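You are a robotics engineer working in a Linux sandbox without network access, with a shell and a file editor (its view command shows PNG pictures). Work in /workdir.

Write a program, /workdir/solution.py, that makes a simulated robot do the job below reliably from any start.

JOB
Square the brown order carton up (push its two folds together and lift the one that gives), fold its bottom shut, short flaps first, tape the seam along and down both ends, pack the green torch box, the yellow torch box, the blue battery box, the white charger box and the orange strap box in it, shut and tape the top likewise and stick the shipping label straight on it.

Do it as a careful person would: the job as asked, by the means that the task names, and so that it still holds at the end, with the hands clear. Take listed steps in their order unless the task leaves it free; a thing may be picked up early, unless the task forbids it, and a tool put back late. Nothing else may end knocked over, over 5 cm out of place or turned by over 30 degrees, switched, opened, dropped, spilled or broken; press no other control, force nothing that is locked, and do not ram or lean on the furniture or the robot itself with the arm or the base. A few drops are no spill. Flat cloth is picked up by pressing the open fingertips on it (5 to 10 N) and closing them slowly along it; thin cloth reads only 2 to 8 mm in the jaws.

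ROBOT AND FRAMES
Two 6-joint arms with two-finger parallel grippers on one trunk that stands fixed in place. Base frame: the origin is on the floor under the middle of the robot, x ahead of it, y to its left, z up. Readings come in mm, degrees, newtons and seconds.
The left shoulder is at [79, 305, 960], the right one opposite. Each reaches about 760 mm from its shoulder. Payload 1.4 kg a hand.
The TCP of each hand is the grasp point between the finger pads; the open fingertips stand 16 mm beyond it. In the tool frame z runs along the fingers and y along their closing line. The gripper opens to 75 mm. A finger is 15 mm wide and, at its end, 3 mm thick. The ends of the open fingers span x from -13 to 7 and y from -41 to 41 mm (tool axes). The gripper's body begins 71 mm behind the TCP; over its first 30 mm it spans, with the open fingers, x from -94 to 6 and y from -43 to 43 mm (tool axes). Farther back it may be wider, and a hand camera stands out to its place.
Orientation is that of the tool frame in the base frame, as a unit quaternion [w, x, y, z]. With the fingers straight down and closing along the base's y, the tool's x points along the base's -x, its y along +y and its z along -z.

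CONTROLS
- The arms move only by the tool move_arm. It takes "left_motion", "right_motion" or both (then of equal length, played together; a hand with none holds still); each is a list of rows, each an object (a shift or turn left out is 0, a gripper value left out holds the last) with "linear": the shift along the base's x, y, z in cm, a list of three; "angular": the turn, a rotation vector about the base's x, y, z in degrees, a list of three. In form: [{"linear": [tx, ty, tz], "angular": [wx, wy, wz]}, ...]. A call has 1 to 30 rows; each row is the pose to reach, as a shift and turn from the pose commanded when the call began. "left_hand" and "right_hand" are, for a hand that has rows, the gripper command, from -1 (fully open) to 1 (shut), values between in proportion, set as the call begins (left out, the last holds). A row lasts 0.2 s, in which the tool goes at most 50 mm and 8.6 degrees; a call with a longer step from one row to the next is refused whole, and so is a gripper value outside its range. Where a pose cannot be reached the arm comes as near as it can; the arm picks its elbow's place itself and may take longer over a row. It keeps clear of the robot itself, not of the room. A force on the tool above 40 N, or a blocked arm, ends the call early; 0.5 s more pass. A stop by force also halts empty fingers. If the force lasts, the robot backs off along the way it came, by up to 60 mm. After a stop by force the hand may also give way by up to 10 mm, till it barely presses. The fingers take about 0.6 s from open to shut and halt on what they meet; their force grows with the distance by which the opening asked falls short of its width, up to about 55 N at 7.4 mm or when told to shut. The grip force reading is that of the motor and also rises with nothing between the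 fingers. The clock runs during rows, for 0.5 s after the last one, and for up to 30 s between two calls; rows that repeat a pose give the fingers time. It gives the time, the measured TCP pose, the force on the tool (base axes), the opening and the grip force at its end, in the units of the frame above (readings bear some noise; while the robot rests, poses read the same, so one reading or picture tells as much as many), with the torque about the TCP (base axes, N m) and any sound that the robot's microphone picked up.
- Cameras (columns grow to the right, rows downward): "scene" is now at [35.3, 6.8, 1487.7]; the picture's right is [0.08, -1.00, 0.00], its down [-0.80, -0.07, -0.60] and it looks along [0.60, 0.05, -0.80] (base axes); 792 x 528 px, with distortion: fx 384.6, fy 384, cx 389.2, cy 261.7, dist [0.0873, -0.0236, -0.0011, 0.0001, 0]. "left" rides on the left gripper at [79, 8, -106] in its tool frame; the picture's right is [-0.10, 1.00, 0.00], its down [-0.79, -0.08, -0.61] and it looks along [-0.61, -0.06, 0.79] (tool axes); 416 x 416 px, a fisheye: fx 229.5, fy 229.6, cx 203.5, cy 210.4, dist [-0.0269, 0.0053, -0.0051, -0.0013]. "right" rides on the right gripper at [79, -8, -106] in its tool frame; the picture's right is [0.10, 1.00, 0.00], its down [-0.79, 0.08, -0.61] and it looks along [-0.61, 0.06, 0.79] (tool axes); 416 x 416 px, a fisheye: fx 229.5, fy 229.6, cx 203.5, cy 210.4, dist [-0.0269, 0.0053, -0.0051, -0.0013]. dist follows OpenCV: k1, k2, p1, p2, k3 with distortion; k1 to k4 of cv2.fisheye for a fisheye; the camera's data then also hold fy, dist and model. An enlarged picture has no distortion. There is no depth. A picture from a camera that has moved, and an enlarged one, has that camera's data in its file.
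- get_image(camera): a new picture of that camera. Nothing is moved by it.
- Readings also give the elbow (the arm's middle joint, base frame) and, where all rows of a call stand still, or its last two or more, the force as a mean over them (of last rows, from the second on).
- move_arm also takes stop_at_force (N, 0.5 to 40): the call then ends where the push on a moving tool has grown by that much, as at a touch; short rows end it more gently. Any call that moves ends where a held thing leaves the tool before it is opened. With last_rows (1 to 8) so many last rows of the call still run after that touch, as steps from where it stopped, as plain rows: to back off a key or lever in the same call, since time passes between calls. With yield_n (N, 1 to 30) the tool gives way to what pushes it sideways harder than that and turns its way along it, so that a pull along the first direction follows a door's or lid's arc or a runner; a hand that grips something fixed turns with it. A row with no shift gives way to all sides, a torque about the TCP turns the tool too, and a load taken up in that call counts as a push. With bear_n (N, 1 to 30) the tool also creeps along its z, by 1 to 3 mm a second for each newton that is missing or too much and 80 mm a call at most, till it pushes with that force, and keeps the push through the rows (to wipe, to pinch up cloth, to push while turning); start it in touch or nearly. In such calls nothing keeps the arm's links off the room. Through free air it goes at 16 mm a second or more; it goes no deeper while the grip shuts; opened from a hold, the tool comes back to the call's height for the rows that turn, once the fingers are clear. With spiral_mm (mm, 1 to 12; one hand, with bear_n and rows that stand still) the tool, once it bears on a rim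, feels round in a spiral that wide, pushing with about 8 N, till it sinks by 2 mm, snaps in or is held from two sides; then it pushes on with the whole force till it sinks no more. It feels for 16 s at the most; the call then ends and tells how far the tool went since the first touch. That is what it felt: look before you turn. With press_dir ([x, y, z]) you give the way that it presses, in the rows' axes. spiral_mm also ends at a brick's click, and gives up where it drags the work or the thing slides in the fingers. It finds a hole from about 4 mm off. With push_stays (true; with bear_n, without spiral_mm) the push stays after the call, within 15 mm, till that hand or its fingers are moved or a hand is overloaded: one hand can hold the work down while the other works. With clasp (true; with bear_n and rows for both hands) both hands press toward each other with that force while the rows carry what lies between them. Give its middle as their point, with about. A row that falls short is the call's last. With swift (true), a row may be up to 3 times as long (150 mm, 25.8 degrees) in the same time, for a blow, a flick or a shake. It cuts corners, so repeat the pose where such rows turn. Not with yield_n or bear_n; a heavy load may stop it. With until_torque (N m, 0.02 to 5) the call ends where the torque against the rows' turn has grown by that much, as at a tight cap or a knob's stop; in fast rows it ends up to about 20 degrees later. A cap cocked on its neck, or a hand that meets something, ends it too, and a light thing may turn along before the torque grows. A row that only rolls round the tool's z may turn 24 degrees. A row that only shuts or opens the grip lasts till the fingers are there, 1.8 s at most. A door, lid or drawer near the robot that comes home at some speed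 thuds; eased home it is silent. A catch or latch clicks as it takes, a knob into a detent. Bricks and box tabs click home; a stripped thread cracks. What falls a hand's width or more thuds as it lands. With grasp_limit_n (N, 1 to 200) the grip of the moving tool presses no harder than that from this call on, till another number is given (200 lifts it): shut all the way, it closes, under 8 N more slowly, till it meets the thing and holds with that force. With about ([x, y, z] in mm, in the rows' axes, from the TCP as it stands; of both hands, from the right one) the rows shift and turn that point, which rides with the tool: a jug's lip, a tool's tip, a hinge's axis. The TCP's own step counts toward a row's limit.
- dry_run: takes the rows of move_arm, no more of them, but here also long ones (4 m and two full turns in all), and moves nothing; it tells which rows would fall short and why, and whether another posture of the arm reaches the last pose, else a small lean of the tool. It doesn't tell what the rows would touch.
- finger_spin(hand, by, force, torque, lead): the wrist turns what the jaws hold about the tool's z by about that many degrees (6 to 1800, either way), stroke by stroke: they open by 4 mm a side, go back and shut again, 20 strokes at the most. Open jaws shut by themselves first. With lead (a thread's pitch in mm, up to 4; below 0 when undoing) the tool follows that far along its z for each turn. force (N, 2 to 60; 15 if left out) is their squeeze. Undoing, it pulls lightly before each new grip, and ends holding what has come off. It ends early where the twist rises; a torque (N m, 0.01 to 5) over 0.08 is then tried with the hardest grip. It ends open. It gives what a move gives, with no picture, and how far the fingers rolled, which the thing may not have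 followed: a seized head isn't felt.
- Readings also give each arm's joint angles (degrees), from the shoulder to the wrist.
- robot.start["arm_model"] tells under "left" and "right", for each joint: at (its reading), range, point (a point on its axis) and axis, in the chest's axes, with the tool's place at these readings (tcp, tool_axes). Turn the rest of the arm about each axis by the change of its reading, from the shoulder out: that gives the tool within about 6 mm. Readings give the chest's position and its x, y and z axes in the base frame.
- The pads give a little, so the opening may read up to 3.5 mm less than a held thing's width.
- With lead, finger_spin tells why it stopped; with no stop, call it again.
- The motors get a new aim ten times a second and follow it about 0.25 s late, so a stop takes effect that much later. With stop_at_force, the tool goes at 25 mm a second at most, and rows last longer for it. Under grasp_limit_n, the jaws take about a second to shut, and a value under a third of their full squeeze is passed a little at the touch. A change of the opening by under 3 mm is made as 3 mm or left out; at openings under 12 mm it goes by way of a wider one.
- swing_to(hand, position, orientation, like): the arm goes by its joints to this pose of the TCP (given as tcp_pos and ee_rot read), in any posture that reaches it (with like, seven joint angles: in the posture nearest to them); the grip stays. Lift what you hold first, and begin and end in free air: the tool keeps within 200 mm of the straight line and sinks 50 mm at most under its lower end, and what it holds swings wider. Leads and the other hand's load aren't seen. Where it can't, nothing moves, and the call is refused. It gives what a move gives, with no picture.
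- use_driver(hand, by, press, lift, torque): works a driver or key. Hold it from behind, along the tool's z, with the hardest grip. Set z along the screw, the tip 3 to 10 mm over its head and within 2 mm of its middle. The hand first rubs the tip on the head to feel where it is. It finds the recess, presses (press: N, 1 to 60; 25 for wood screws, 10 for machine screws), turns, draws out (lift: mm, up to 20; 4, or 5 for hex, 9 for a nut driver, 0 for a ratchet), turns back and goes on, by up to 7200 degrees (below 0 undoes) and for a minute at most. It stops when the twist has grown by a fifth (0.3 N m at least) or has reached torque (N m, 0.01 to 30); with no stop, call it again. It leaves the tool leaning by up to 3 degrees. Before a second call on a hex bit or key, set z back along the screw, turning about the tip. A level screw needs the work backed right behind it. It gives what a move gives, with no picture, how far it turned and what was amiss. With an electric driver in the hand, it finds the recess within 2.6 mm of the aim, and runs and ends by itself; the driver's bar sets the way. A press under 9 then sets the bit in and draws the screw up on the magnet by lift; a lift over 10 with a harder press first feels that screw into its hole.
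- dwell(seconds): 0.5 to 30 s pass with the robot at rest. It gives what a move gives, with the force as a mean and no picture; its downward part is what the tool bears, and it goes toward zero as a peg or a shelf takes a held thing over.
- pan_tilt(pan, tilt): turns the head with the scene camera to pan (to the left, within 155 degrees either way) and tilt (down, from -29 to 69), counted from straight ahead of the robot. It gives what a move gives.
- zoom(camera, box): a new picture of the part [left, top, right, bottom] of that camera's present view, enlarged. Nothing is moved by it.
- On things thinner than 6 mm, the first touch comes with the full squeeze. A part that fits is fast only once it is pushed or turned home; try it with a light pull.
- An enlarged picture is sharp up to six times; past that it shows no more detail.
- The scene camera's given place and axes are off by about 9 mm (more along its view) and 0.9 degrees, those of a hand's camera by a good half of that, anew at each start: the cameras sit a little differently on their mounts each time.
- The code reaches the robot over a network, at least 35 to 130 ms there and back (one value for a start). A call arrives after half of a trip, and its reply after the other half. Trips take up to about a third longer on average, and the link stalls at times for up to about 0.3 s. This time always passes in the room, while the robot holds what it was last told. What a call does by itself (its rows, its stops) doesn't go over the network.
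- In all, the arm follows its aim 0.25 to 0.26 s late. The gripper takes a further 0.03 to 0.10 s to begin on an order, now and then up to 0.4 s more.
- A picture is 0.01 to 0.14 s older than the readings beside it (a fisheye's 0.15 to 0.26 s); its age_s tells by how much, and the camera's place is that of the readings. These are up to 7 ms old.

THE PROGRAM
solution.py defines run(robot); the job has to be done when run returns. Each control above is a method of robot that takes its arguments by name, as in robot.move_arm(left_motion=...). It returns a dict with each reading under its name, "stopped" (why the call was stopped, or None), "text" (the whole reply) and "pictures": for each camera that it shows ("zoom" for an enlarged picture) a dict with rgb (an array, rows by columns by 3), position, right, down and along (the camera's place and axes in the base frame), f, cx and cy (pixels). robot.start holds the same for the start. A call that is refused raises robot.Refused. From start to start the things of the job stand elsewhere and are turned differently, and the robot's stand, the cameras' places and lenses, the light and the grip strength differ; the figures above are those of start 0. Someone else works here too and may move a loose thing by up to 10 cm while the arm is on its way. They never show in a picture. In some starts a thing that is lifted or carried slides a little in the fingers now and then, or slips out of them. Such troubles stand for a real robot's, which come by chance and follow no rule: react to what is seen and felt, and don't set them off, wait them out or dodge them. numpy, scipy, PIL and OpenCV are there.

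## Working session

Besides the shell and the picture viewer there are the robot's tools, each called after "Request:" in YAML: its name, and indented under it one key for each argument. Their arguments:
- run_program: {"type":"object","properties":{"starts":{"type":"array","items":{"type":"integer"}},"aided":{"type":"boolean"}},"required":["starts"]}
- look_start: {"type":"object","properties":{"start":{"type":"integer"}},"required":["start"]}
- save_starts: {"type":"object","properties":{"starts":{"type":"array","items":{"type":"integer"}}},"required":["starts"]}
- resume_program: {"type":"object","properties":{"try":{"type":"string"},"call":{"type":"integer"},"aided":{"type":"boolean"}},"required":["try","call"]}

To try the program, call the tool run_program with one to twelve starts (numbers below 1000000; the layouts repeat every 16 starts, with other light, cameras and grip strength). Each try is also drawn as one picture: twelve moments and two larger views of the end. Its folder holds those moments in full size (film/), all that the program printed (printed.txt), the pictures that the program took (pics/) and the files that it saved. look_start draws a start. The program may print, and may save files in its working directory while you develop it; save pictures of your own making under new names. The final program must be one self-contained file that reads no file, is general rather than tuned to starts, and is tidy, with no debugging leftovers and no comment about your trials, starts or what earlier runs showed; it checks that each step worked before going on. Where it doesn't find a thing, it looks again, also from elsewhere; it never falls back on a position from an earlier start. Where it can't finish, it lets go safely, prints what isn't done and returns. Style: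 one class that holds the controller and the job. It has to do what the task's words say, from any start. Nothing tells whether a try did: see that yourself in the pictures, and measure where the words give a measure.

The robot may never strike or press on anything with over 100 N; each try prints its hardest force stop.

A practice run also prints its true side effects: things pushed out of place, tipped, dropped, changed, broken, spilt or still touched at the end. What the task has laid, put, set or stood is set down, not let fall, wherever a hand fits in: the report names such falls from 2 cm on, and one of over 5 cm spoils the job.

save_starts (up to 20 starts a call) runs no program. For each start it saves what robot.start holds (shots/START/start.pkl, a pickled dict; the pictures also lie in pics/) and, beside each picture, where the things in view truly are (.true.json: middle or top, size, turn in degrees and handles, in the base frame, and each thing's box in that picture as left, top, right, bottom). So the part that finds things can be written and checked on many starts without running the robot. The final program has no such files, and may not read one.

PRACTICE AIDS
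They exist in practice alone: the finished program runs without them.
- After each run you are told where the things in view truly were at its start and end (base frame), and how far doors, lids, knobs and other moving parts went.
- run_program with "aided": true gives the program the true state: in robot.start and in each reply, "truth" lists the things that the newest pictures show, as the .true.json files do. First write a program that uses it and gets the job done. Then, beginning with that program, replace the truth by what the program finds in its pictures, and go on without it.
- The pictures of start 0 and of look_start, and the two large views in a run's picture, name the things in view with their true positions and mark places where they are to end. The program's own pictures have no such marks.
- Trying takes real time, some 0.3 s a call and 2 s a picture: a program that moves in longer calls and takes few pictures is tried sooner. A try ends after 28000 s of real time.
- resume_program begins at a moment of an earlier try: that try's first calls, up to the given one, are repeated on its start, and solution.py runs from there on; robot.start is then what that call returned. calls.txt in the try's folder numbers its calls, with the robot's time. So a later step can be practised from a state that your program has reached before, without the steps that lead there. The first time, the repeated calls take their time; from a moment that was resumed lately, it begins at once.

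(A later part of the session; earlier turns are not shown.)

```bash
cd /workdir && cat src/b_motion.py src/z_end.py
```

```text
class CartonPacker:
    """The controller and the job. A step that goes wrong raises RuntimeError."""

    def __init__(self, robot):
        self.robot = robot
        self.reading = dict(robot.start)
        self.aim = {hand: self.tool(hand) for hand in HANDS}
        self.adrift = set()  # hands whose commanded pose is only roughly known since a call was stopped or fell short
        self.opening = {hand: FULL_OPENING for hand in HANDS}
        self.load = {hand: None for hand in HANDS}  # beads of what each hand carries, in its tool frame
        self.sounds = []
        self.random = np.random.default_rng(0)
        self.head = None
        self.mount = np.zeros(6)
        self.tint = None
        self.solids = {'trunk': TRUNK}
        self.poses = {}
        self.gun_grip = None  # the right tool's pose in the gun's frame
        self.roller_error = np.zeros(3)  # how far the held gun's roller is from where the readings put it
        self.holding_flaps = False
        self.box_taken_at = None  # the left tool's pose there
        self.packed = []
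        self.middle_lane = None  # between the torch boxes, in the carton's frame
        self.place = None  # the carton's x, y and yaw
        self.lying = True
        self.shear = 2.0  # angle between its walls
        self.upper = self.lower = OPEN  # its flaps that face up (or the robot), and the others

    # ------------------------------------------------------------ moving

    def call(self, control, **arguments):
        try:
            reply = getattr(self.robot, control)(**arguments)
        except self.robot.Refused as refusal:
            raise RuntimeError(f'{control} was refused: {refusal}') from None
        self.reading.update(reply)
        self.sounds += (reply.get('heard') or '').split(', ')
        return reply

    def tool(self, hand):
        w, x, y, z = self.reading[hand + '_ee_rot']
        return pose(self.reading[hand + '_tcp_pos'], Rotation.from_quat([x, y, z, w]).as_matrix())

    def width(self, hand):
        return self.reading[hand + '_grip_width']

    def lag(self, hand, point=(0, 0, 16)):
        """How far a point of the tool stays behind its commanded place."""
        return apply(self.aim[hand], point) - apply(self.tool(hand), point)

    def play(self, rows, grip=None, **options):
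        """Run rows of poses, given by hand, with the grippers set to the given openings."""
        self.opening.update(grip or {})
        for snags in range(8):
            before = self.aim
            trouble, rows = self.send(rows, grip or {}, options)
            if not trouble:
                return
            hand = 'left' if '(left hand)' in trouble else 'right'
            if 'left the tool' not in trouble:
                break
            if self.load[hand] is not None:
                self.load[hand] = None
                break
            # Nothing was meant to be held: the jaws only came free of something that they touched.
            if snags:
                grip = {**(grip or {}), hand: min(self.opening[hand] + 3, FULL_OPENING)}
                self.opening.update(grip)
            lags = sum(np.linalg.norm(np.array(poses[:30])[:, :3, 3] - self.aim[hand][:3, 3], axis=1) for hand, poses in rows.items())
            rows = self.rows_through({**{hand: [T] for hand, T in before.items()}, **{hand: poses[lags.argmin():] for hand, poses in rows.items()}})
        raise RuntimeError(trouble)

    def send(self, rows, grip, options):
        """Returns what stopped the rows, if anything did, and the rows from that call on."""
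        while any(rows.values()):
            arguments = {hand + '_hand': float(1 - 2 * opening / FULL_OPENING) for hand, opening in grip.items()}
            for hand, poses in rows.items():
                A = self.aim[hand]
                arguments[hand + '_motion'] = [
                    {'linear': ((T[:3, 3] - A[:3, 3]) / 10).tolist(), 'angular': to_rotvec(T[:3, :3] @ A[:3, :3].T).tolist()}
                    for T in poses[:30]]
            reply = self.call('move_arm', **arguments, **options)
            if reply['stopped']:
                self.aim, self.adrift = {hand: self.tool(hand) for hand in HANDS}, set(HANDS)
                for hand in HANDS:
                    self.anchor(hand)
                return reply['stopped'], rows
            self.adrift |= {hand for hand in rows if f'{hand} hand out of reach' in reply['text']}
            self.aim = {**self.aim, **{hand: poses[:30][-1] for hand, poses in rows.items()}}
            rows = {hand: poses[30:] for hand, poses in rows.items()}
        return None, rows

    def anchor(self, hand):
        """Rows are relative, so this makes the robot's commanded pose the one that is taken for it here."""
        x, y, z, w = Rotation.from_matrix(self.aim[hand][:3, :3]).as_quat().tolist()
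        with contextlib.suppress(RuntimeError):
            self.call('swing_to', hand=hand, position=self.aim[hand][:3, 3].tolist(), orientation=[w, x, y, z],
                      like=self.reading[hand + '_joint angles'])
            self.adrift.remove(hand)

    def rows_through(self, ways, step=35.0, turn=7.0):
        """Rows that lead straight through each hand's list of poses; step and turn limit a row."""
        rows, at = {hand: [] for hand in ways}, self.aim
        for index in range(max(map(len, ways.values()))):
            to = {hand: reachable(hand, way[min(index, len(way) - 1)]) for hand, way in ways.items()}
            count = max(1, int(np.ceil(max(rows_between(at[hand], to[hand], step, turn) for hand in ways) - 1e-6)))
            for hand in ways:
                rows[hand] += [reachable(hand, blend(at[hand], to[hand], (row + 1) / count)) for row in range(count)]
            at = to
        return rows

    def go(self, left=None, right=None, step=35.0, turn=7.0, rest=1, grip=None):
        """Move through one pose or a list of poses for each hand, then rest for some rows."""
        ways = {hand: way if isinstance(way, list) else [way] for hand, way in zip(HANDS, (left, right)) if way is not None}
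        self.play({hand: poses + poses[-1:] * rest for hand, poses in self.rows_through(ways, step, turn).items()}, grip)

    def go_both(self, pairs, **options):
        self.go(*([pair[hand] for pair in pairs] for hand in HANDS), **options)

    def grip(self, hand, opening, rest=4, **options):
        self.play({hand: [self.aim[hand]] * rest}, {hand: opening}, **options)

    def descend(self, hand, T, above, beyond=0.0):
        """Come down on a pose from `above` it, making up for the arm's sag. Returns how much higher the tool came to rest."""
        self.go(**{hand: shifted(T, above)}, step=20, rest=2)
        sag = self.lag(hand).clip(-15, 15)
        for shift in (above / 2, -beyond * unit(above)):
            self.go(**{hand: shifted(T, sag + shift)}, step=12, rest=2)
            if (self.lag(hand) - sag)[2] < -9:
                break
        return (self.tool(hand) - T)[2, 3]

    def feel_down(self, poses):
        """Lower the hands bit by bit about the given poses until they touch. Returns how much higher each one did."""
        self.go(**{hand: shifted(T, 9 * Z) for hand, T in poses.items()}, step=12, rest=3)
        sag = {hand: self.lag(hand)[2] for hand in poses}
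        for height in range(6, -13, -3):
            free = [hand for hand in poses if self.lag(hand)[2] > sag[hand] - 2.5]
            if free:
                self.go(**{hand: shifted(poses[hand], height * Z) for hand in free}, rest=2)
        return {hand: Z * (self.tool(hand) - T)[2, 3] for hand, T in poses.items()}

    def beads(self, hand, q=None, opening=None, bare=False):
        """An arm with its hand and, unless bare, its load as beads, at joint angles (or a stack of them)."""
        q = solve(hand, self.aim[hand])[0] if q is None else q
        parts = hand_beads(hand, max(self.opening[hand], self.width(hand)) if opening is None else opening)
        if self.load[hand] is not None and not bare:
            parts = np.vstack([parts, self.load[hand]])
        return np.concatenate([placed(T, beads) for T, beads in zip(links(hand, q), (*LINK_BEADS, parts))], -2)

    def obstacles(self, *ignored):
        return [part for name, parts in self.solids.items() if name not in ignored for part in parts]

    def room(self, hand, poses, obstacles, opening=None):
        """Clearance from the obstacles at each pose, cut down where a joint is near its limit."""
        q, margin = solve(hand, poses)
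        return np.minimum(gap_to_solids(self.beads(hand, q, opening)[..., UPPER_BEADS:, :], obstacles), 4 * margin - 8)

    def route(self, hand, goal, opening):
        """Joint angles along a smooth way to goal that keeps clear of all that is known and of the other arm."""
        start = solve(hand, self.aim[hand])[0]
        obstacles, other = self.obstacles(), self.beads(OTHER[hand])
        coarse, fine = (0.5 - 0.5 * np.cos(np.linspace(0, np.pi, count)) for count in (28, 161))

        def way(bends, t):
            t = t[:, None]
            q = start + (goal - start) * t + 3 * t * (1 - t) * ((1 - t) * bends[..., None, :6] + t * bends[..., None, 6:])
            return q.clip(np.minimum(JOINT_LOW + 4, np.minimum(start, goal)), np.maximum(JOINT_HIGH - 4, np.maximum(start, goal)))

        def gaps(q):
            beads = self.beads(hand, q, max(opening, self.width(hand)))
            solved, margin = solve(hand, forward(hand, q))
            unsound = (np.abs(solved - q).max(-1) > 1) | (margin < 0)
            return np.minimum(gap_to_solids(beads[..., UPPER_BEADS:, :], obstacles), gap_to_beads(beads, other) - 20) - 60 * unsound

        ends = gaps(np.array([start, goal]))
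        wanted = np.minimum(40, np.minimum(ends[0] + 120 * coarse, ends[1] + 120 * (1 - coarse)))

        def lacks(bends):
            return np.concatenate([(wanted - gaps(way(bends, coarse))).clip(0), 0.12 * bends], -1)

        def slopes(bends):
            values = lacks(bends + np.vstack([np.zeros(12), np.eye(12)]))
            return (values[1:] - values[0]).T

        best, best_lack = np.zeros(12), np.inf
        for attempt in range(6):
            trials = 12.0 * attempt * self.random.normal(size=(40 if attempt else 1, 12))
            bends = trials[(lacks(trials) ** 2).sum(1).argmin()]
            bends = least_squares(lambda change: lacks(bends + change), np.zeros(12), lambda change: slopes(bends + change),
                                  x_scale=15, max_nfev=14, ftol=0.01).x + bends
            lack = lacks(bends)[:-12].max()
            if lack < best_lack:
                best, best_lack = bends, lack
            if best_lack < 8 + 3 * attempt:
                break
        if gaps(way(best, fine)).min() < min(ends.min() - 5, 5):
            raise RuntimeError(f'the {hand} arm has no free way')
        return way(best, fine)

    def travel(self, left=None, right=None, grip=None, step=38.0):
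        """Take one arm after the other through free air to a pose, or to joint angles."""
        for hand, goal in zip(HANDS, (left, right)):
            if goal is None:
                continue
            if goal.ndim == 2:
                goal, _ = solve(hand, reachable(hand, goal))
            opening = (grip or {}).get(hand, self.opening[hand])
            poses = forward(hand, self.route(hand, goal, opening))
            done = np.cumsum([0] + [rows_between(A, B, step, step / 5.5) for A, B in zip(poses, poses[1:])])
            if done[-1] > 0.02 or opening != self.opening[hand]:
                rows = list(poses[np.searchsorted(done, np.linspace(0, done[-1], int(done[-1]) + 2)[1:-1])]) + [poses[-1]]
                self.go(**{hand: rows}, step=48, turn=8.4, grip={hand: opening} if grip and hand in grip else None)
            if hand in self.adrift:
                self.anchor(hand)

    def back_off(self, hand):
        """Stop pushing, and leave what the hand is near by the straight way that gains the most room."""
        T = self.tool(hand)
        directions = (Z, -T[:3, 2], Z - T[:3, 2], Z + SIDE[hand] * Y, Z - X, Z - SIDE[hand] * Y, SIDE[hand] * Y)
        ways = np.array([[shifted(T, distance * unit(direction)) for distance in (0, 10, 25, 45, 70, 100)] for direction in directions])
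        rooms = np.minimum(self.room(hand, ways, self.obstacles()), 30)
        best = rooms.sum(1).argmax()
        self.go(**{hand: list(ways[best, :rooms[best].argmax() + 1])}, step=12)

    def park(self, *hands):
        self.travel(**{hand: PARKED for hand in hands or HANDS})

    def steps(self):
        return [('find the things', self.survey),
                ('lay the tape gun ready', self.lay_gun_ready),
                ('square the carton up', self.square_up),
                ('stand it bottom up', self.turn_carton),
                ('fold the bottom shut', self.fold_flaps),
                ('tape the bottom', self.tape_seam),
                ('tip it over', self.turn_carton),
                ('stand it upright', lambda: self.turn_carton(70)),
                ('pack the boxes', self.pack),
                ('fold the top shut', self.fold_flaps),
                ('tape the top', self.tape_seam),
                ('put the tape gun back', self.put_gun_back),
                ('lay the label on the carton', self.lay_label),
                ('rub the label down', self.rub_label)]

    def let_go(self):
        """Take the hands off, put down what they still hold and park them. A hand that holds untaped flaps shut stays."""
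        hands = ('right',) if self.holding_flaps else HANDS
        for hand in hands:
            self.back_off(hand)
        if self.load['left'] is not None:
            self.put_box_back()
        if self.load['right'] is not None and 'gun' not in self.solids:
            self.lay_gun(self.poses['gun'])
        self.park(*hands)

    def succeeds(self, name, step, tries=4):
        for attempt in range(tries):
            try:
                if attempt:
                    self.let_go()
                    self.overview()
                step()
                return True
            except RuntimeError as trouble:
                print(f'Trouble in trying to {name}: {trouble}')
        return False

    def work(self):
        steps = self.steps()
        for index, (name, step) in enumerate(steps):
            if not self.succeeds(name, step):
                self.holding_flaps = False
                self.succeeds('let go', self.let_go)
                print('Not done:', '; '.join(name for name, _ in steps[index:]))
                return
        print('The carton is packed, taped and labelled.')


def run(robot):
    CartonPacker(robot).work()
```

Request:
run_program:
  starts: [31,24,18,16]
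  aided: true

```text
start 31: the program ran to its end; ended at 510 s after 251 calls; force stops 1, the hardest at 42 N; side effects: none; picture: runs/136_start31/film.png
truly, at the start (base frame, mm): brown order carton middle [336.0, 176.0, 742.0], turned -98.0 degrees; green torch box middle [603.0, 442.0, 776.0], turned -92.0 degrees; brown order carton inside top [295.0, 182.0, 833.0], turned -98.0 degrees; yellow torch box middle [513.0, 445.0, 776.0], turned -92.0 degrees; blue battery box middle [435.0, 500.0, 759.0], turned -92.0 degrees; white charger box middle [431.0, 396.0, 765.0], turned -92.0 degrees; orange strap box middle [363.0, 450.0, 760.0], turned -92.0 degrees; shipping label middle [493.0, -369.0, 823.0], turned -87.0 degrees; brown order carton back wall middle [312.0, -2.0, 752.0], turned to 178.0 degrees (shut 90.0, open 0.0); brown order carton back bottom flap middle [219.0, 11.0, 752.0], turned to 0.0 degrees (shut 90.0, open 0.0); brown order carton back top flap middle [405.0, -15.0, 752.0], turned to 0.0 degrees (shut 90.0, open 0.0); brown order carton front bottom flap middle [243.0, 189.0, 742.0], turned to 0.0 degrees (shut 90.0, open 0.0); brown order carton left wall middle [341.0, 211.0, 749.0], turned to 2.0 degrees (shut 90.0, open 0.0); brown order carton left bottom flap middle [252.0, 224.0, 749.0], turned to 0.0 degrees (shut 90.0, open 0.0); brown order carton front top flap middle [429.0, 164.0, 742.0], turned to 0.0 degrees (shut 90.0, open 0.0); brown order carton left top flap middle [430.0, 199.0, 749.0], turned to 0.0 degrees (shut 90.0, open 0.0)
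truly, at the end (base frame, mm): brown order carton middle [328.0, 24.0, 879.0], turned -97.0 degrees; green torch box middle [603.0, 442.0, 776.0], turned -92.0 degrees; brown order carton inside top [419.0, 13.0, 921.0], turned -97.0 degrees; yellow torch box middle [513.0, 445.0, 776.0], turned -92.0 degrees; blue battery box middle [435.0, 500.0, 759.0], turned -92.0 degrees; white charger box middle [431.0, 396.0, 765.0], turned -92.0 degrees; orange strap box middle [363.0, 450.0, 760.0], turned -92.0 degrees; shipping label middle [493.0, -369.0, 823.0], turned -87.0 degrees; red tape gun middle [361.0, -377.0, 777.0], turned -90.0 degrees
truly, parts that move: brown order carton back wall turns from 90 (shut) to 0 (open) degrees: 178 at the start, 45 to 178 on the way, 90.9 at the end; brown order carton back bottom flap turns from 90 (shut) to 0 (open) degrees: 0 at the start, -13.6 to 90.3 on the way, 89.6 at the end; brown order carton back top flap turns from 90 (shut) to 0 (open) degrees: 0 at the start, 0 to 14.1 on the way, 7.2 at the end; brown order carton front bottom flap turns from 90 (shut) to 0 (open) degrees: 0 at the start, -13.7 to 90 on the way, 90 at the end; brown order carton left wall turns from 90 (shut) to 0 (open) degrees: 2 at the start, 2 to 135 on the way, 89.1 at the end; brown order carton left bottom flap turns from 90 (shut) to 0 (open) degrees: 0 at the start, -9 to 101.3 on the way, 89.7 at the end; brown order carton front top flap turns from 90 (shut) to 0 (open) degrees: 0 at the start, 0 to 1.3 on the way, 0.5 at the end; brown order carton left top flap turns from 90 (shut) to 0 (open) degrees: 0 at the start, 0 to 0.4 on the way, 0.3 at the end
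#45 ! lay_gun:1448<lay_gun_ready:1473 ['stopped in row 2 (right hand): the force on the tool passed its limit at 42 N (the readings are from after the stop); the commanded pose is now the measured one']
#47 Trouble ('stopped in row 2 (right hand): the force on the tool passed its limit at 42 N (the readings are from after the stop); the commanded pose is now the measured one') lay_gun:1448<lay_gun_ready:1473
Trouble in trying to lay the tape gun ready: stopped in row 2 (right hand): the force on the tool passed its limit at 42 N (the readings are from after the stop); the commanded pose is now the measured one
#98 Trouble ('the carton is not square') square_up:1179
Trouble in trying to square the carton up: the carton is not square
The carton is packed, taped and labelled.
#249 END step 6 t=507 cpu=37

start 24: the program ran to its end; ended at 550 s after 258 calls; force stops 0; side effects: od gun is still touched; picture: runs/136_start24/film.png
truly, at the start (base frame, mm): green torch box middle [645.0, 503.0, 776.0], turned -95.0 degrees; brown order carton inside top [377.0, 236.0, 833.0], turned -95.0 degrees; yellow torch box middle [555.0, 511.0, 776.0], turned -95.0 degrees; blue battery box middle [480.0, 570.0, 759.0], turned -95.0 degrees; white charger box middle [471.0, 467.0, 765.0], turned -95.0 degrees; orange strap box middle [405.0, 525.0, 760.0], turned -95.0 degrees; shipping label middle [470.0, -363.0, 823.0], turned -90.0 degrees; brown order carton back bottom flap middle [310.0, 61.0, 752.0], turned to 0.0 degrees (shut 90.0, open 0.0); brown order carton left bottom flap middle [333.0, 275.0, 749.0], turned to 0.0 degrees (shut 90.0, open 0.0); brown order carton back wall middle [404.0, 53.0, 752.0], turned to 178.0 degrees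 (shut 90.0, open 0.0); brown order carton left wall middle [422.0, 267.0, 749.0], turned to 2.0 degrees (shut 90.0, open 0.0); brown order carton front bottom flap middle [326.0, 240.0, 742.0], turned to 0.0 degrees (shut 90.0, open 0.0); brown order carton left top flap middle [512.0, 259.0, 749.0], turned to 0.0 degrees (shut 90.0, open 0.0); brown order carton back top flap middle [497.0, 45.0, 752.0], turned to 0.0 degrees (shut 90.0, open 0.0); red tape gun middle [403.0, -208.0, 777.0], turned 0.0 degrees; order board middle [525.0, 514.0, 744.0], turned -95.0 degrees
truly, at the end (base frame, mm): brown order carton middle [319.0, -32.0, 879.0], turned -89.0 degrees; green torch box middle [645.0, 503.0, 776.0], turned -95.0 degrees; brown order carton inside top [411.0, -31.0, 921.0], turned -89.0 degrees; yellow torch box middle [555.0, 511.0, 776.0], turned -95.0 degrees; blue battery box middle [480.0, 570.0, 759.0], turned -95.0 degrees; white charger box middle [471.0, 467.0, 765.0], turned -95.0 degrees; orange strap box middle [405.0, 525.0, 760.0], turned -95.0 degrees; shipping label middle [470.0, -363.0, 823.0], turned -90.0 degrees; brown order carton front bottom flap middle [365.0, -32.0, 927.0], turned to 90.1 degrees (shut 90.0, open 0.0); red tape gun middle [399.0, 127.0, 1057.0], turned -76.0 degrees; brown order carton back bottom flap middle [457.0, -25.0, 927.0], turned to 90.1 degrees (shut 90.0, open 0.0); brown order carton right bottom flap middle [411.0, -109.0, 923.0], turned to 89.9 degrees (shut 90.0, open 0.0); brown order carton left bottom flap middle [410.0, 53.0, 923.0], turned to 89.9 degrees (shut 90.0, open 0.0); brown order carton back wall middle [502.0, -24.0, 879.0], turned to 88.5 degrees (shut 90.0, open 0.0); brown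 order carton right wall middle [413.0, -155.0, 879.0], turned to 91.5 degrees (shut 90.0, open 0.0); brown order carton left wall middle [408.0, 99.0, 879.0], turned to 91.5 degrees (shut 90.0, open 0.0)
truly, parts that move: brown order carton back bottom flap turns from 90 (shut) to 0 (open) degrees: 0 at the start, -17.3 to 90.3 on the way, 90.1 at the end; brown order carton left bottom flap turns from 90 (shut) to 0 (open) degrees: 0 at the start, 0 to 104.4 on the way, 89.9 at the end; brown order carton back wall turns from 90 (shut) to 0 (open) degrees: 178 at the start, 45 to 178 on the way, 88.5 at the end; brown order carton left wall turns from 90 (shut) to 0 (open) degrees: 2 at the start, 2 to 135 on the way, 91.5 at the end; brown order carton front bottom flap turns from 90 (shut) to 0 (open) degrees: 0 at the start, -13.2 to 90.3 on the way, 90.1 at the end; brown order carton left top flap turns from 90 (shut) to 0 (open) degrees: 0 at the start, 0 to 0 on the way, 0 at the end; brown order carton back top flap turns from 90 (shut) to 0 (open) degrees: 0 at the start, 0 to 5.7 on the way, 2.4 at the end; brown order carton front top flap turns from 90 (shut) to 0 (open) degrees: 0 at the start, -0.4 to 3.4 on the way, 2.2 at the end
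#131 ! push:1307<fold_long_flap:1315 ['stopped in row 9 (left hand): the held thing left the tool; the commanded pose is now the measured one']
#182 ! roll:1502<_roll:2089 ['right hand out of reach, approached as far as the arm can: row 4 (row 4: the arm would meet the other arm; short by 5.0 mm and 1.0 degrees)']
#183 ! roll:1502<_roll:2089 ['right hand out of reach, approached as far as the arm can: row 1 (row 1: the arm would meet the other arm; short by 5.0 mm and 2.0 degrees)']
#184 ! roll:1502<_roll:2089 ['right hand out of reach, approached as far as the arm can: row 1 (row 1: the arm would meet the other arm; short by 4.0 mm and 2.0 degrees)']
#207 Trouble ('the tape has a gap') tape_seam:1640
Trouble in trying to tape the bottom: the tape has a gap
#242 ! roll:1502<_roll:2089 ['right hand out of reach, approached as far as the arm can: row 3 (row 3: the arm would meet the other arm; short by 9.0 mm and 1.0 degrees)']
#243 ! roll:1502<_roll:2089 ['right hand out of reach, approached as far as the arm can: row 1 (row 1: the arm would meet the other arm; short by 5.0 mm and 2.0 degrees)']
#244 ! roll:1502<_roll:2089 ['right hand out of reach, approached as far as the arm can: row 1 (row 1: the arm would meet the other arm; short by 6.0 mm and 2.0 degrees)']
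#244 Trouble ('the roller does not come over the edge') tape_left_end:1593<tape_seam:1632
Trouble in trying to tape the bottom: the roller does not come over the edge
Trouble in trying to tape the bottom: the right arm has no free way
#248 ! back_off:830<let_go:1951 ['right hand out of reach, approached as far as the arm can: row 4 (row 4: the arm would meet the other arm; short by 11.0 mm and 1.0 degrees)', 'heard: rip']
Trouble in trying to tape the bottom: the right arm has no free way
#250 ! back_off:830<let_go:1951 ['right hand out of reach, approached as far as the arm can: row 1 (row 1: the arm would meet the other arm; short by 6.0 mm and 1.0 degrees)']
Trouble in trying to let go: the right arm has no free way
Trouble in trying to let go: the right arm has no free way
Trouble in trying to let go: the right arm has no free way
Trouble in trying to let go: the right arm has no free way
Not done: tape the bottom
#256 END step 5 t=543 cpu=65

start 18: the program ran to its end; ended at 389 s after 195 calls; force stops 0; side effects: none; picture: runs/136_start18/film.png
truly, at the start (base frame, mm): green torch box middle [382.0, 493.0, 776.0], turned 100.0 degrees; brown order carton inside top [408.0, 226.0, 833.0], turned -80.0 degrees; yellow torch box middle [471.0, 509.0, 776.0], turned 100.0 degrees; blue battery box middle [559.0, 472.0, 759.0], turned 100.0 degrees; white charger box middle [540.0, 575.0, 765.0], turned 100.0 degrees; orange strap box middle [618.0, 536.0, 760.0], turned 100.0 degrees; shipping label middle [568.0, -322.0, 823.0], turned -95.0 degrees; brown order carton back bottom flap middle [388.0, 40.0, 752.0], turned to 0.0 degrees (shut 90.0, open 0.0); brown order carton back wall middle [480.0, 56.0, 752.0], turned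 to 178.0 degrees (shut 90.0, open 0.0); brown order carton front bottom flap middle [357.0, 217.0, 742.0], turned to 0.0 degrees (shut 90.0, open 0.0); brown order carton left bottom flap middle [355.0, 252.0, 749.0], turned to 0.0 degrees (shut 90.0, open 0.0); brown order carton left wall middle [443.0, 268.0, 749.0], turned to 2.0 degrees (shut 90.0, open 0.0); brown order carton back top flap middle [573.0, 72.0, 752.0], turned to 0.0 degrees (shut 90.0, open 0.0); red tape gun middle [515.0, -161.0, 777.0], turned -5.0 degrees; brown order carton front top flap middle [542.0, 249.0, 742.0], turned to 0.0 degrees (shut 90.0, open 0.0); order board middle [500.0, 515.0, 744.0], turned 100.0 degrees
truly, at the end (base frame, mm): brown order carton middle [311.0, 36.0, 879.0], turned -85.0 degrees; green torch box middle [382.0, 493.0, 776.0], turned 100.0 degrees; brown order carton inside top [403.0, 44.0, 921.0], turned -85.0 degrees; yellow torch box middle [471.0, 509.0, 776.0], turned 100.0 degrees; blue battery box middle [559.0, 472.0, 759.0], turned 100.0 degrees; white charger box middle [540.0, 575.0, 765.0], turned 100.0 degrees; orange strap box middle [618.0, 536.0, 760.0], turned 100.0 degrees; shipping label middle [568.0, -322.0, 823.0], turned -95.0 degrees
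truly, parts that move: brown order carton back bottom flap turns from 90 (shut) to 0 (open) degrees: 0 at the start, -13.9 to 90.3 on the way, 90 at the end; brown order carton back wall turns from 90 (shut) to 0 (open) degrees: 178 at the start, 45.5 to 178 on the way, 89.1 at the end; brown order carton front bottom flap turns from 90 (shut) to 0 (open) degrees: 0 at the start, -11.8 to 90.3 on the way, 90 at the end; brown order carton left bottom flap turns from 90 (shut) to 0 (open) degrees: 0 at the start, 0 to 104.9 on the way, 89.8 at the end; brown order carton left wall turns from 90 (shut) to 0 (open) degrees: 2 at the start, 2 to 134.5 on the way, 90.9 at the end; brown order carton back top flap turns from 90 (shut) to 0 (open) degrees: 0 at the start, 0 to 16.9 on the way, 4.3 at the end; brown order carton front top flap turns from 90 (shut) to 0 (open) degrees: 0 at the start, -0.4 to 1.2 on the way, -0.4 at the end; brown order carton left top flap turns from 90 (shut) to 0 (open) degrees: 0 at the start, -0.1 to 0.2 on the way, -0 at the end
d meet the other arm; short by 8.0 mm and 0.0 degrees)']
#163 ! roll:1502<_roll:2089 ['right hand out of reach, approached as far as the arm can: row 1 (row 1: the arm would meet the other arm; short by 8.0 mm and 4.0 degrees)']
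#164 ! roll:1502<_roll:2089 ['right hand out of reach, approached as far as the arm can: row 1 (row 1: the arm would meet the other arm; short by 7.0 mm and 4.0 degrees)']
#164 Trouble ('the roller does not come over the edge') tape_left_end:1593<tape_seam:1632
Trouble in trying to tape the bottom: the roller does not come over the edge
#166 ! back_off:830<let_go:1951 ['right hand out of reach, approached as far as the arm can: row 7 (row 7: the arm would meet the other arm; short by 8.0 mm and 0.0 degrees)']
Trouble in trying to tape the bottom: the right arm has no free way
#168 ! back_off:830<let_go:1951 ['right hand out of reach, approached as far as the arm can: row 10 (row 10: the arm would meet the other arm; short by 8.0 mm and 0.0 degrees)']
Trouble in trying to tape the bottom: the right arm has no free way
#170 ! back_off:830<let_go:1951 ['right hand out of reach, approached as far as the arm can: row 10 (row 10: the arm would meet the other arm; short by 4.0 mm and 0.0 degrees)']
Trouble in trying to tape the bottom: the right arm has no free way
Trouble in trying to let go: the right arm has no free way
Trouble in trying to let go: the right arm has no free way
Trouble in trying to let go: the right arm has no free way
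#178 ! back_off:830<let_go:1951 ['the right forearm leant on something, up to 4 N']
#179 ! travel:819<lay_gun:1447 ['right hand out of reach, approached as far as the arm can: row 1 (row 1: the arm would meet the other arm; short by 33.0 mm and 2.0 degrees)']
#180 ! travel:819<lay_gun:1447 ['right hand out of reach, approached as far as the arm can: row 1 (row 1: the arm would meet the other arm; short by 14.0 mm and 4.0 degrees)']
#184 ! lay_gun:1452<let_go:1955 ['right hand out of reach, approached as far as the arm can: row 2 (row 2: the arm would meet the other arm; short by 6.0 mm and 0.0 degrees)']
#185 ! travel:819<park:833 ['left hand out of reach, approached as far as the arm can: row 1 (row 1: the arm would meet the other arm; short by 36.0 mm and 4.0 degrees)']
#187 ! travel:819<park:833 ['right hand out of reach, approached as far as the arm can: row 9 (row 9: joint 4 at its end (1 is at the shoulder); short by 20.0 mm and 6.0 degrees)']
Not done: tape the bottom
#193 END step 5 t=386 cpu=55

start 16: the program ran to its end; ended at 362 s after 182 calls; force stops 0; side effects: none; picture: runs/136_start16/film.png
truly, at the start (base frame, mm): green torch box middle [663.0, 458.0, 776.0], turned -79.0 degrees; brown order carton inside top [474.0, 135.0, 833.0], turned -100.0 degrees; yellow torch box middle [575.0, 441.0, 776.0], turned -79.0 degrees; blue battery box middle [486.0, 476.0, 759.0], turned -79.0 degrees; white charger box middle [506.0, 374.0, 765.0], turned -79.0 degrees; orange strap box middle [427.0, 412.0, 760.0], turned -79.0 degrees; shipping label middle [631.0, -421.0, 823.0], turned -92.0 degrees; brown order carton back bottom flap middle [393.0, -33.0, 752.0], turned to 0.0 degrees (shut 90.0, open 0.0); brown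 order carton right bottom flap middle [391.0, -68.0, 745.0], turned to -0.0 degrees (shut 90.0, open 0.0); brown order carton back wall middle [485.0, -49.0, 752.0], turned to 178.0 degrees (shut 90.0, open 0.0); brown order carton front bottom flap middle [423.0, 144.0, 742.0], turned to 0.0 degrees (shut 90.0, open 0.0); brown order carton left bottom flap middle [433.0, 178.0, 749.0], turned to 0.0 degrees (shut 90.0, open 0.0); brown order carton left wall middle [522.0, 163.0, 749.0], turned to 2.0 degrees (shut 90.0, open 0.0); brown order carton back top flap middle [578.0, -65.0, 752.0], turned to 0.0 degrees (shut 90.0, open 0.0); brown order carton front top flap middle [608.0, 112.0, 742.0], turned to 0.0 degrees (shut 90.0, open 0.0); brown order carton left top flap middle [610.0, 148.0, 749.0], turned to 0.0 degrees (shut 90.0, open 0.0)
truly, at the end (base frame, mm): brown order carton middle [332.0, -5.0, 879.0], turned -89.0 degrees; green torch box middle [663.0, 458.0, 776.0], turned -79.0 degrees; brown order carton inside top [424.0, -3.0, 921.0], turned -89.0 degrees; yellow torch box middle [575.0, 441.0, 776.0], turned -79.0 degrees; blue battery box middle [486.0, 476.0, 759.0], turned -79.0 degrees; white charger box middle [506.0, 374.0, 765.0], turned -79.0 degrees; orange strap box middle [427.0, 412.0, 760.0], turned -79.0 degrees; shipping label middle [631.0, -421.0, 823.0], turned -92.0 degrees
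truly, parts that move: brown order carton back bottom flap turns from 90 (shut) to 0 (open) degrees: 0 at the start, -15.7 to 90.3 on the way, 90 at the end; brown order carton right bottom flap turns from 90 (shut) to 0 (open) degrees: -0 at the start, -0 to 107.8 on the way, 90 at the end; brown order carton back wall turns from 90 (shut) to 0 (open) degrees: 178 at the start, 45 to 178 on the way, 88 at the end; brown order carton front bottom flap turns from 90 (shut) to 0 (open) degrees: 0 at the start, -11.7 to 90.3 on the way, 90.3 at the end; brown order carton left bottom flap turns from 90 (shut) to 0 (open) degrees: 0 at the start, 0 to 103.1 on the way, 90 at the end; brown order carton left wall turns from 90 (shut) to 0 (open) degrees: 2 at the start, 2 to 135 on the way, 92 at the end; brown order carton back top flap turns from 90 (shut) to 0 (open) degrees: 0 at the start, 0 to 8.5 on the way, 2.2 at the end; brown order carton front top flap turns from 90 (shut) to 0 (open) degrees: 0 at the start, -0.7 to 2.3 on the way, 2.3 at the end
The carton is packed, taped and labelled.
#180 END step 6 t=358 cpu=32
```

```bash
cd /workdir && cat src/d_carton.py src/d_flaps.py
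```

```text
    # ------------------------------------------------------------ squaring the carton

    def lane(self):
        """The range of y between the two boards."""
        right, left = (np.vstack(corners(self.solids[name]))[:, 1] for name in ('tools board', 'order board'))
        return right.max(), left.min()

    def at_folds(self, base, shear, force, leans, lift=0.0, apart=0.0):
        """Both hands squeezing the folds of the lying carton. base is the middle of the wall it lies on."""
        R = base[:3, :3]
        left_tip = apply(base, (0, LENGTH / 2 + 4 + apart, lift))
        fold = apply(base, vec(0, -LENGTH / 2 - 2 - apart, 4) + rot(X, -shear) @ (0, -WIDTH, 0))
        squeeze = force * unit(apply(base, (0, LENGTH / 2, 4)) - fold)
        ahead = np.interp(np.hypot(fold[0] - 60, fold[1] + 300) + 0.5 * (fold[2] - TABLE), (480, 610), (20, 44))
        tilts = min(20, 0.35 * (left_tip[0] - 278)), min(ahead, 0.35 * (fold[0] - 278))  # the cameras stay clear of the trunk
        left, right = (R @ rot(X, -lean) @ rot(Y, -tilt) @ DOWN for lean, tilt in zip(leans, tilts))
        overlap = np.interp(shear, (2, 8, 22, 45, 78, 90, 127), (3, 9, 9, 13, 15, 30, 26))
        planted = -Z * min(force, 2.5) * (lift == 0)
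        return {'left': loaded('left', at_tip(left_tip, left, x=6), (planted - squeeze * (1, 1, 0.3), left_tip)),
                'right': loaded('right', pose(fold + right @ (-2, -5, overlap - 16), right), (squeeze + 0.6 * Z * (shear > 3), fold))}

    def base_frame(self):
        return level(*self.place) @ pose((0, WIDTH / 2 * np.cos(np.radians(self.shear)), 0))

    def reach_for(self, goals, see, grip):
        """Travel to the poses that goals() gives, and look again there, until the carton is where they expect it."""
        for _ in range(4):
            before = self.place
            self.travel(**goals(), grip=grip)
            see()
            if np.linalg.norm((self.place - before) * (1, 1, 2.5)) < 15:
                return
        raise RuntimeError('the carton does not stay put')

    def pop(self):
        """Push the folds of the flat carton together, lifting the right one, until it gives.

        It gives most readily with the left fold pushed low down and the right one high up, so both hands lean to the left,
        for which the carton is first taken a little away from the boxes.
        Returns the heights at which the hands felt the table, and the carton's base frame.
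        """
        def start(height):
            pair = self.at_folds(self.base_frame(), 2, 0, (6, -4), apart=12)
            return {hand: shifted(pair[hand], Z * height) for hand in HANDS}

        def squeeze(base, *stages, rest=2):
            pairs = [self.at_folds(base, *stage) for stage in stages]
            self.go_both([{hand: shifted(pair[hand], felt[hand]) for hand in HANDS} for pair in pairs], step=8, rest=rest)
            return np.linalg.norm(apply(self.tool('left'), (0, 0, 16)) - apply(self.tool('right'), (0, 0, 10)))

        self.reach_for(lambda: start(70), self.see_carton, grip={'left': 0, 'right': 0})
        base, above, leans = self.base_frame(), start(70), (26, 10)
        aside = shifted(base, -40 * Y)
        soft, firm = (self.at_folds(aside, 22, force, leans)['right'] for force in (0, 15))
        force = min(21, 15 * LONGEST_LAG / np.linalg.norm((firm - soft)[:3, 3]))
        felt = self.feel_down(start(0))
        felt['right'][2] -= 2
        squeeze(base, (2, 0, (6, -4), 2, 12), (2, 3, (8, -6), 2), (2, 8, (8, -6), 0.5))
        squeeze(base, (8, 8, (8, -8), 0.5), (22, 7, (8, 0), 0.5), rest=0)
        flat = squeeze(aside, (22, 7, (16, 5), 0.5), (22, 7, leans, 0.5), (22, 8, leans))
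        for rest in (8, 14) + (20,) * 14:
            squeeze(aside, (22, 10, leans), (22, force, leans), rest=rest)
            if squeeze(aside, (24, 9, leans), (42, 7, (26, 4)), rest=6) < min(flat - 12, 415):
                self.see_tube()
                if self.shear > 15:
                    return felt, aside
                break
        squeeze(base, (22, 5, (8, 0), 0.5), (3, 4, (8, -6), 0.5), (3, 0, (8, -6), 4, 10))
        self.go_both([above])
        raise RuntimeError('the carton did not open')

    def square_up(self):
        """Open the carton and fold it past square for a while, so that it springs back to square."""
        def held(base, shear, force, lift=12.0, apart=0.0):
            leans = np.interp(shear, (70, 100, 125), (26, 46, 60)), np.interp(shear, (55, 125), (4, 20))
            pair = self.at_folds(base, shear, force, leans, lift, apart)
            return {hand: shifted(pair[hand], felt[hand]) for hand in HANDS}

        self.see_tube()
        if self.shear > 85:
            return
        if self.shear < 15:
            self.set_carton(shear=2.0)
            (felt, base), shear = self.pop(), 42.0
        else:
            felt, base, shear = dict.fromkeys(HANDS, 0 * Z), self.base_frame(), self.shear
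            self.travel(**{hand: shifted(T, 30 * Z) for hand, T in held(base, shear, 0, apart=25).items()}, grip={'left': 0, 'right': 0})
            self.go_both([held(base, shear, 0, apart=15)], step=12)
        right, left = self.lane()
        goal = level(410, max(right + 145, left - 330), 0)
        self.go_both([held(blend(base, goal, share), shear + (78 - shear) * share, 4.5) for share in np.linspace(0, 1, 5)]
                     + [held(goal, shear, 4) for shear in (90, 102, 115, 127)], step=10, rest=2)
        self.call('dwell', seconds=10)
        self.go_both([held(goal, shear, 0) for shear in (110, 95, 82)] + [held(goal, 78, 0, lift=70, apart=45)], step=15)
        self.set_carton((*goal[:2, 3], 0), shear=90.0)
        self.see_tube()
        if self.shear < 85:
            raise RuntimeError('the carton is not square')

    # ------------------------------------------------------------ moving the carton

    def clasped(self, middle, yaw, pitch, force, apart=0.0):
        """Both hands pressing the outer face of an open finger on the carton's end walls."""
        W, pair = pose(middle, rot(Z, yaw) @ rot(Y, pitch)), {}
        for hand, side in SIDE.items():
            tip = vec(0, side * (LENGTH / 2 + 2 + apart), 0)
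            R = frame(rot(Z, -25 * side) @ X, -Z)
            T = W @ at_tip(tip, R, x=1, y=-side * (FULL_OPENING / 2 + 3))
            pair[hand] = loaded(hand, T, (0.6 * Z * (force > 0) - side * force * W[:3, 1], apply(W, tip)))
        return pair

    def balance_point(self):
        return apply(self.body(), Z * 15 * ((self.lower == SHUT) - (self.upper == SHUT)))

    def clasp_way(self, goal, turn, pitch, heavy=False):
        """Arguments of clasped along the way that takes the carton to goal, turning it forward by a right angle or not at all."""
        start, yaw, force = self.balance_point(), self.place[2], 10 if heavy else 6
        ahead = ((np.vstack(corners(self.solids['carton'])) - start) @ rot(Z, yaw)[:, 0]).max()
        lift = 28 if turn else 0 if heavy else 12

        def stage(share, rise, *squeeze):
            gone, angle = min(1, 2 * share), 90 * turn * share
            height = (rot(Y, -angle) @ vec(ahead, 0, start[2] - TABLE))[2]
            return (vec(*(start[:2] + gone * (goal[:2] - start[:2])), TABLE + height + rise), yaw + gone * (goal[2] - yaw), pitch + angle, *squeeze)

        return ([stage(0, 15, 0, 28), stage(0, 0, 0, 8), stage(0, 0, force)] + [stage(share, lift, force) for share in np.linspace(0, 1, 7)]
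                + [stage(1, -3, force), stage(1, -5, 2.5), stage(1, -2, 0, 6), stage(1, 10, 0, 28)])

    def best_clasp(self, goals, turn, heavy=False):
        """The roomiest way to one of the goals: its room, the goal and the hands' pitch."""
        obstacles, options = self.obstacles('carton'), []
        for goal, pitch in itertools.product(goals, (15, 20, 25, 30, 35) if turn else (30, 45, 60, 75, 90)):
            pairs = [self.clasped(*stage) for stage in self.clasp_way(goal, turn, pitch, heavy)]
            room = min(self.room(hand, np.array([pair[hand] for pair in pairs]), obstacles, FULL_OPENING).min() for hand in HANDS)
            options.append((min(room, 35) - 0.05 * abs(pitch - (25 if turn else 55)), goal, pitch))
        return max(options, key=lambda option: option[0])

    def carry_carton(self, goals, turn=False, heavy=False):
        plan = {}

        def approach():
            room, plan['goal'], plan['pitch'] = self.best_clasp(goals, turn, heavy)
            if room < -4:
                raise RuntimeError('the hands have no room to take the carton')
            return self.clasped(*self.clasp_way(plan['goal'], turn, plan['pitch'], heavy)[0])

        self.reach_for(approach, self.see_carton, grip=dict.fromkeys(HANDS, FULL_OPENING))
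        pairs = [self.clasped(*stage) for stage in self.clasp_way(plan['goal'], turn, plan['pitch'], heavy)]
        self.go_both(pairs[1:3], step=9, rest=2)
        self.go_both(pairs[3:-3], step=12, turn=5, rest=1)
        self.go_both(pairs[-3:-2], step=3, rest=3)
        self.go_both(pairs[-2:], step=9, grip=dict.fromkeys(HANDS, FULL_OPENING))
        if turn:
            if not self.lying:
                self.upper, self.lower = self.lower, self.upper
            self.lying = not self.lying
        self.set_carton(plan['goal'])
        self.see_carton()

    def slide_carton(self, goal, slack=12):
        """Bring the carton to a place, unless it is there already."""
        for _ in range(3):
            if np.linalg.norm((self.place - goal) * (1, 1, 3)) < slack:
                return
            self.carry_carton([goal], heavy=bool(self.packed))
            slack = max(slack, 25)

    def turn_carton(self, prefer_y=0.0):
        """Tip the carton forward, away from the robot, by a right angle."""
        right, left = self.lane()
        middle = (right + left) / 2
        goals = [(x, y, 0) for x in (385, 400) for y in {np.clip(prefer_y, right + 150, left - 150), middle}]
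        if self.best_clasp(goals, True)[0] < 10:
            self.slide_carton((420, middle, 0))
        self.carry_carton(goals, turn=True)

    # ------------------------------------------------------------ the flaps

    def rim(self):
        """Frame at the middle of the creases of the upper flaps."""
        return self.body() @ pose(Z * DEPTH / 2)

    def work_place(self):
        y = max(0.0, self.lane()[0] + 145)
        return vec(412 if self.lower == OPEN else 445, y, 1 + 0.07 * y)

    def on_right_flap(self, rim, angle, force=0.0, x=-44.0):
        inward, up = on_flap(angle, np.interp(angle, (22, 75), (62, 52)))
        tip = vec(x, inward - LENGTH / 2, up)
        T = rim @ over_end('right', tip, np.interp(angle, (0, 60), (25, 33)), -6)
        return loaded('right', T, (rim[:3, :3] @ into_flap(angle, Y) * force, apply(rim, tip)))

    def on_far_flap(self, rim, angle, force=0.0, shove=0.0):
        inward, up = on_flap(angle, np.interp(angle, (20, 45, 85), (68, 56, 46)), 8)
        tip = vec(WIDTH / 2 - inward, np.interp(angle, (30, 70), (-10, -40)), up)
        T = rim @ over_end('right', tip, np.interp(angle, (0, 60), (25, 45)), np.interp(angle, (0, 60), (10, 0)))
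        return loaded('right', T, (rim[:3, :3] @ (into_flap(angle, -X) * force - shove * X), apply(rim, tip)))

    def astride(self, rim, angle, force=0.0, roll=0.0, pinch=0.0):
        """The left hand astride the near flap: one finger folds the left flap, and rolling folds the near one with the other.

        As it rolls, the hand slews so that the broad roots of its fingers stay out of the far flap's way.
        """
        inward, up = on_flap(angle, np.interp(angle, (22, 85), (61, 42)))
        tip = vec(np.interp(angle, (0, 75), (-53, -48)) + min(roll, 40) / 6, LENGTH / 2 - inward, up)
        slew = np.interp(angle, (-20, 40), (20, 6)) + np.interp(roll, (40, 100), (0, 10))
        T = rim @ over_end('left', tip, np.interp(roll, (30, 100), (15, 27)), slew, roll, 26 if roll else 37)
        push = rim[:3, :3] @ into_flap(roll / 2, X) * pinch
        return loaded('left', T, (rim[:3, :3] @ into_flap(angle, -Y) * force - push * (1, 1, 0), apply(rim, tip)),
                      (push, apply(T, (-5, -24, 10))))

    def on_near_flap(self, rim, angle, force=0.0, shove=0.0, beyond=0.0):
        """One left finger on the near flap; the other reaches across the seam, bears on the far flap and braces against the gun."""
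        inward, up = on_flap(angle, np.interp(angle, (40, 85), (64, 54)), 7)
        tip = vec(inward - WIDTH / 2, 60, up)
        T = rim @ over_end('left', tip, np.interp(angle, (0, 60), (35, 40)), 0, 0, -ASTRIDE_SEAM / 2 - 1)
        return loaded('left', T, (rim[:3, :3] @ (into_flap(angle, X) * force + shove * X), apply(rim, tip)),
                      (-beyond * (Z + 0.3 * rim[:3, 1]), apply(rim, tip + (ASTRIDE_SEAM + 2) * X)))

    def fold_long_flap(self, hand, angle):
        """Follow the far flap down with the right hand, or the near one with the left.

        A finger that runs ahead of the flap slides to the crease, so each push starts from the angle reached.
        """
        def push(*stage):
            self.go(**{hand: (self.on_near_flap if hand == 'left' else self.on_far_flap)(self.rim(), *stage)}, step=14, rest=2)
            self.see_carton()
            x, _, z = apply(inverse(self.rim()) @ self.tool(hand), (5, -self.width(hand) / 2, 16))
            return np.degrees(np.arctan2(WIDTH / 2 + SIDE[hand] * x, z)) + 4

        shove = 1.0
        for _ in range(9):
            wanted = angle + 19
            angle = push(wanted, 5.6 + shove * np.interp(wanted, (45, 75), (0, 1)), shove * np.interp(wanted, (45, 75), (1, 0)))
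            if angle > 66 and push(90, 11) > 80:
                return
            shove += np.clip(0.1 * (wanted - angle), -0.8, 1.0)
        raise RuntimeError('a long flap does not go down')

    def top_values(self, view, image, xs, ys):
        """An image's values on a grid in the plane of the shut flaps."""
        xs, ys = np.meshgrid(xs, ys)
        return sampled(view, image, apply(self.rim(), np.stack([xs, ys, np.full(xs.shape, CARD / 2)], -1)))[0]

    def fold_far_flap(self):
        """It is down once its half of the opening looks as brown and bright as the near flap: the inside is darker."""
        for _ in range(3):
            rim = self.rim()
            behind = [shifted(self.on_far_flap(rim, -20), rim[:3, :3] @ shift) for shift in ((-96, -165, 0), (0, -110, 0), (0, 0, 0))]
            self.go(right=[shifted(self.tool('right'), 8 * Z), *behind], step=25)
            self.fold_long_flap('right', 0)
            view, ys = self.close_up(self.rim()[:3, 3], 170), np.arange(-15, 21, 5)
            near, far = (np.median(self.top_values(view, view['tones'][2], np.arange(x, x + 31, 5), ys)) for x in (-55, 45))
            if near - far < 0.38 and np.median(self.top_values(view, likeness(view, 'brown'), np.arange(45, 76, 5), ys)) >= 0:
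                return
        raise RuntimeError('the far flap does not stay down')

    def spread_flaps(self):
        """Bend the long flaps outward for a moment, since one that leans in would bar the short flaps' way."""
        def inside(angle, force=0.0, rise=0.0):
            rim, pair = self.rim() @ pose(R=rot(Z, 0.7 * force)), {}
            inward, up = on_flap(angle, 68, -5)
            for hand, side in SIDE.items():
                tip = vec(side * (WIDTH / 2 - inward), 30 - side * WIDTH / 2 * np.cos(np.radians(self.shear)), up + rise)
                T = rim @ over_end(hand, tip, 52 - 3 * side, 15 + 17 * side)
                pair[hand] = loaded(hand, T, (-force * rim[:3, :3] @ into_flap(angle, -side * X), apply(rim, tip)))
            return pair

        self.reach_for(lambda: inside(12, rise=55), self.see_carton, grip={'left': 0, 'right': 0})
        self.go_both([inside(12), inside(0), inside(-8, 3.5), inside(-19, 5.5)], step=12, rest=5)
        self.go_both([inside(-10, 1.5), inside(8, rise=55)], step=15)
        self.set_carton(upper=SPLAYED)
        self.see_carton()

    def fold_short_flaps(self):
        """Press both short flaps down and keep them there. Returns the rim's frame that the hands go by.

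        They only fit into a tube that stands square, so the hands twist it square halfway, and to and fro at the end.
        """
        def pressing(angle, force, twist=0.0):
            pair = {'left': self.astride(rim, min(angle, 94), 1.15 * force), 'right': self.on_right_flap(rim, angle, force)}
            return {hand: loaded(hand, T, (-SIDE[hand] * twist * rim[:3, 0], apply(T, (0, 0, 16)))) for hand, T in pair.items()}

        def start():
            rim = self.rim()
            return {'left': shifted(self.astride(rim, -20), 25 * rim[:3, 1] + 10 * Z),
                    'right': shifted(self.on_right_flap(rim, -20), -20 * rim[:3, 1])}

        self.reach_for(start, self.see_carton, grip={'left': 70, 'right': 0})
        rim, twist = self.rim(), 0.0
        self.go_both([pressing(-20, 0), pressing(0, 0), pressing(22, 4), pressing(45, 4.6)], step=10)
        self.set_carton(upper=SPLAYED[:2] + (40.0, 40.0))
        for _ in range(10 if self.lower == OPEN else 0):
            self.see_carton(with_shear=True)
            askew = self.shear - 90
            if abs(askew) < 0.9:
                break
            twist = np.clip(max(twist / askew, 0.5 / abs(askew)) * askew + np.clip(0.3 * askew, -0.9, 0.9), -5, 5)
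            self.go_both([pressing(45, 4.6, twist)], step=6, rest=2)
        rim = self.rim()
        self.go_both([pressing(45, 4.6), pressing(75, 5.4), pressing(100, 5.7)], step=10)
        for twist in (3.5, -3.5, 0) if self.lower == OPEN else ():
            self.go_both([pressing(100, 5.7, twist)], step=10, rest=2)
        if (self.tool('right') - self.on_right_flap(rim, 100))[2, 3] > 10 or (self.tool('left') - self.tool('right'))[:3, 3] @ rim[:3, 1] > 205:
            self.go_both([pressing(75, 3), pressing(40, 0), start()], step=15)
            raise RuntimeError('the short flaps do not go down')
        return rim

    def fold_flaps(self):
        """Fold the short flaps, then the long ones. The left hand stays on them and holds them flat."""
        self.slide_carton(self.work_place())
        self.spread_flaps()
        first = self.fold_short_flaps()
        self.go(right=[self.on_right_flap(first, *stage) for stage in ((70, 2), (40, 0), (40, 0, 25), (70, 3.5, 25), (100, 5.7, 25))], step=12)
        self.set_carton(upper=HALF_SHUT)
        self.go(left=[self.astride(first, 96, 6.7, *stage) for stage in ((30, 1), (50, 3), (65, 4), (80, 4.5), (100, 5.5))],
                step=10, turn=5, grip={'left': 45})
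        self.grip('left', 49, rest=1)  # jaws that opened last count as empty, so the flap may shift in them
        self.see_carton()

        self.go(right=self.on_right_flap(first, 80, 0, 25), step=25, rest=0)
        self.fold_far_flap()
        self.go(left=[self.astride(first, 92, 0, 70), self.astride(first, 88, 0, 40), shifted(self.astride(first, 88, 0, 5), 15 * Z)],
                step=12, grip={'left': ASTRIDE_SEAM})
        self.go(left=[self.on_near_flap(self.rim(), angle) for angle in (8, 20)], step=12, rest=0)
        self.fold_long_flap('left', 25)
        self.go(left=self.on_near_flap(self.rim(), 90, 8, beyond=8), step=12, rest=2)
        off = self.on_far_flap(self.rim(), 90)
        self.go(right=[off, shifted(off, 70 * Z - 60 * first[:3, 1])], step=20)
        self.holding_flaps = True
        self.set_carton(upper=SHUT, shear=90.0)
        self.see_carton()
```

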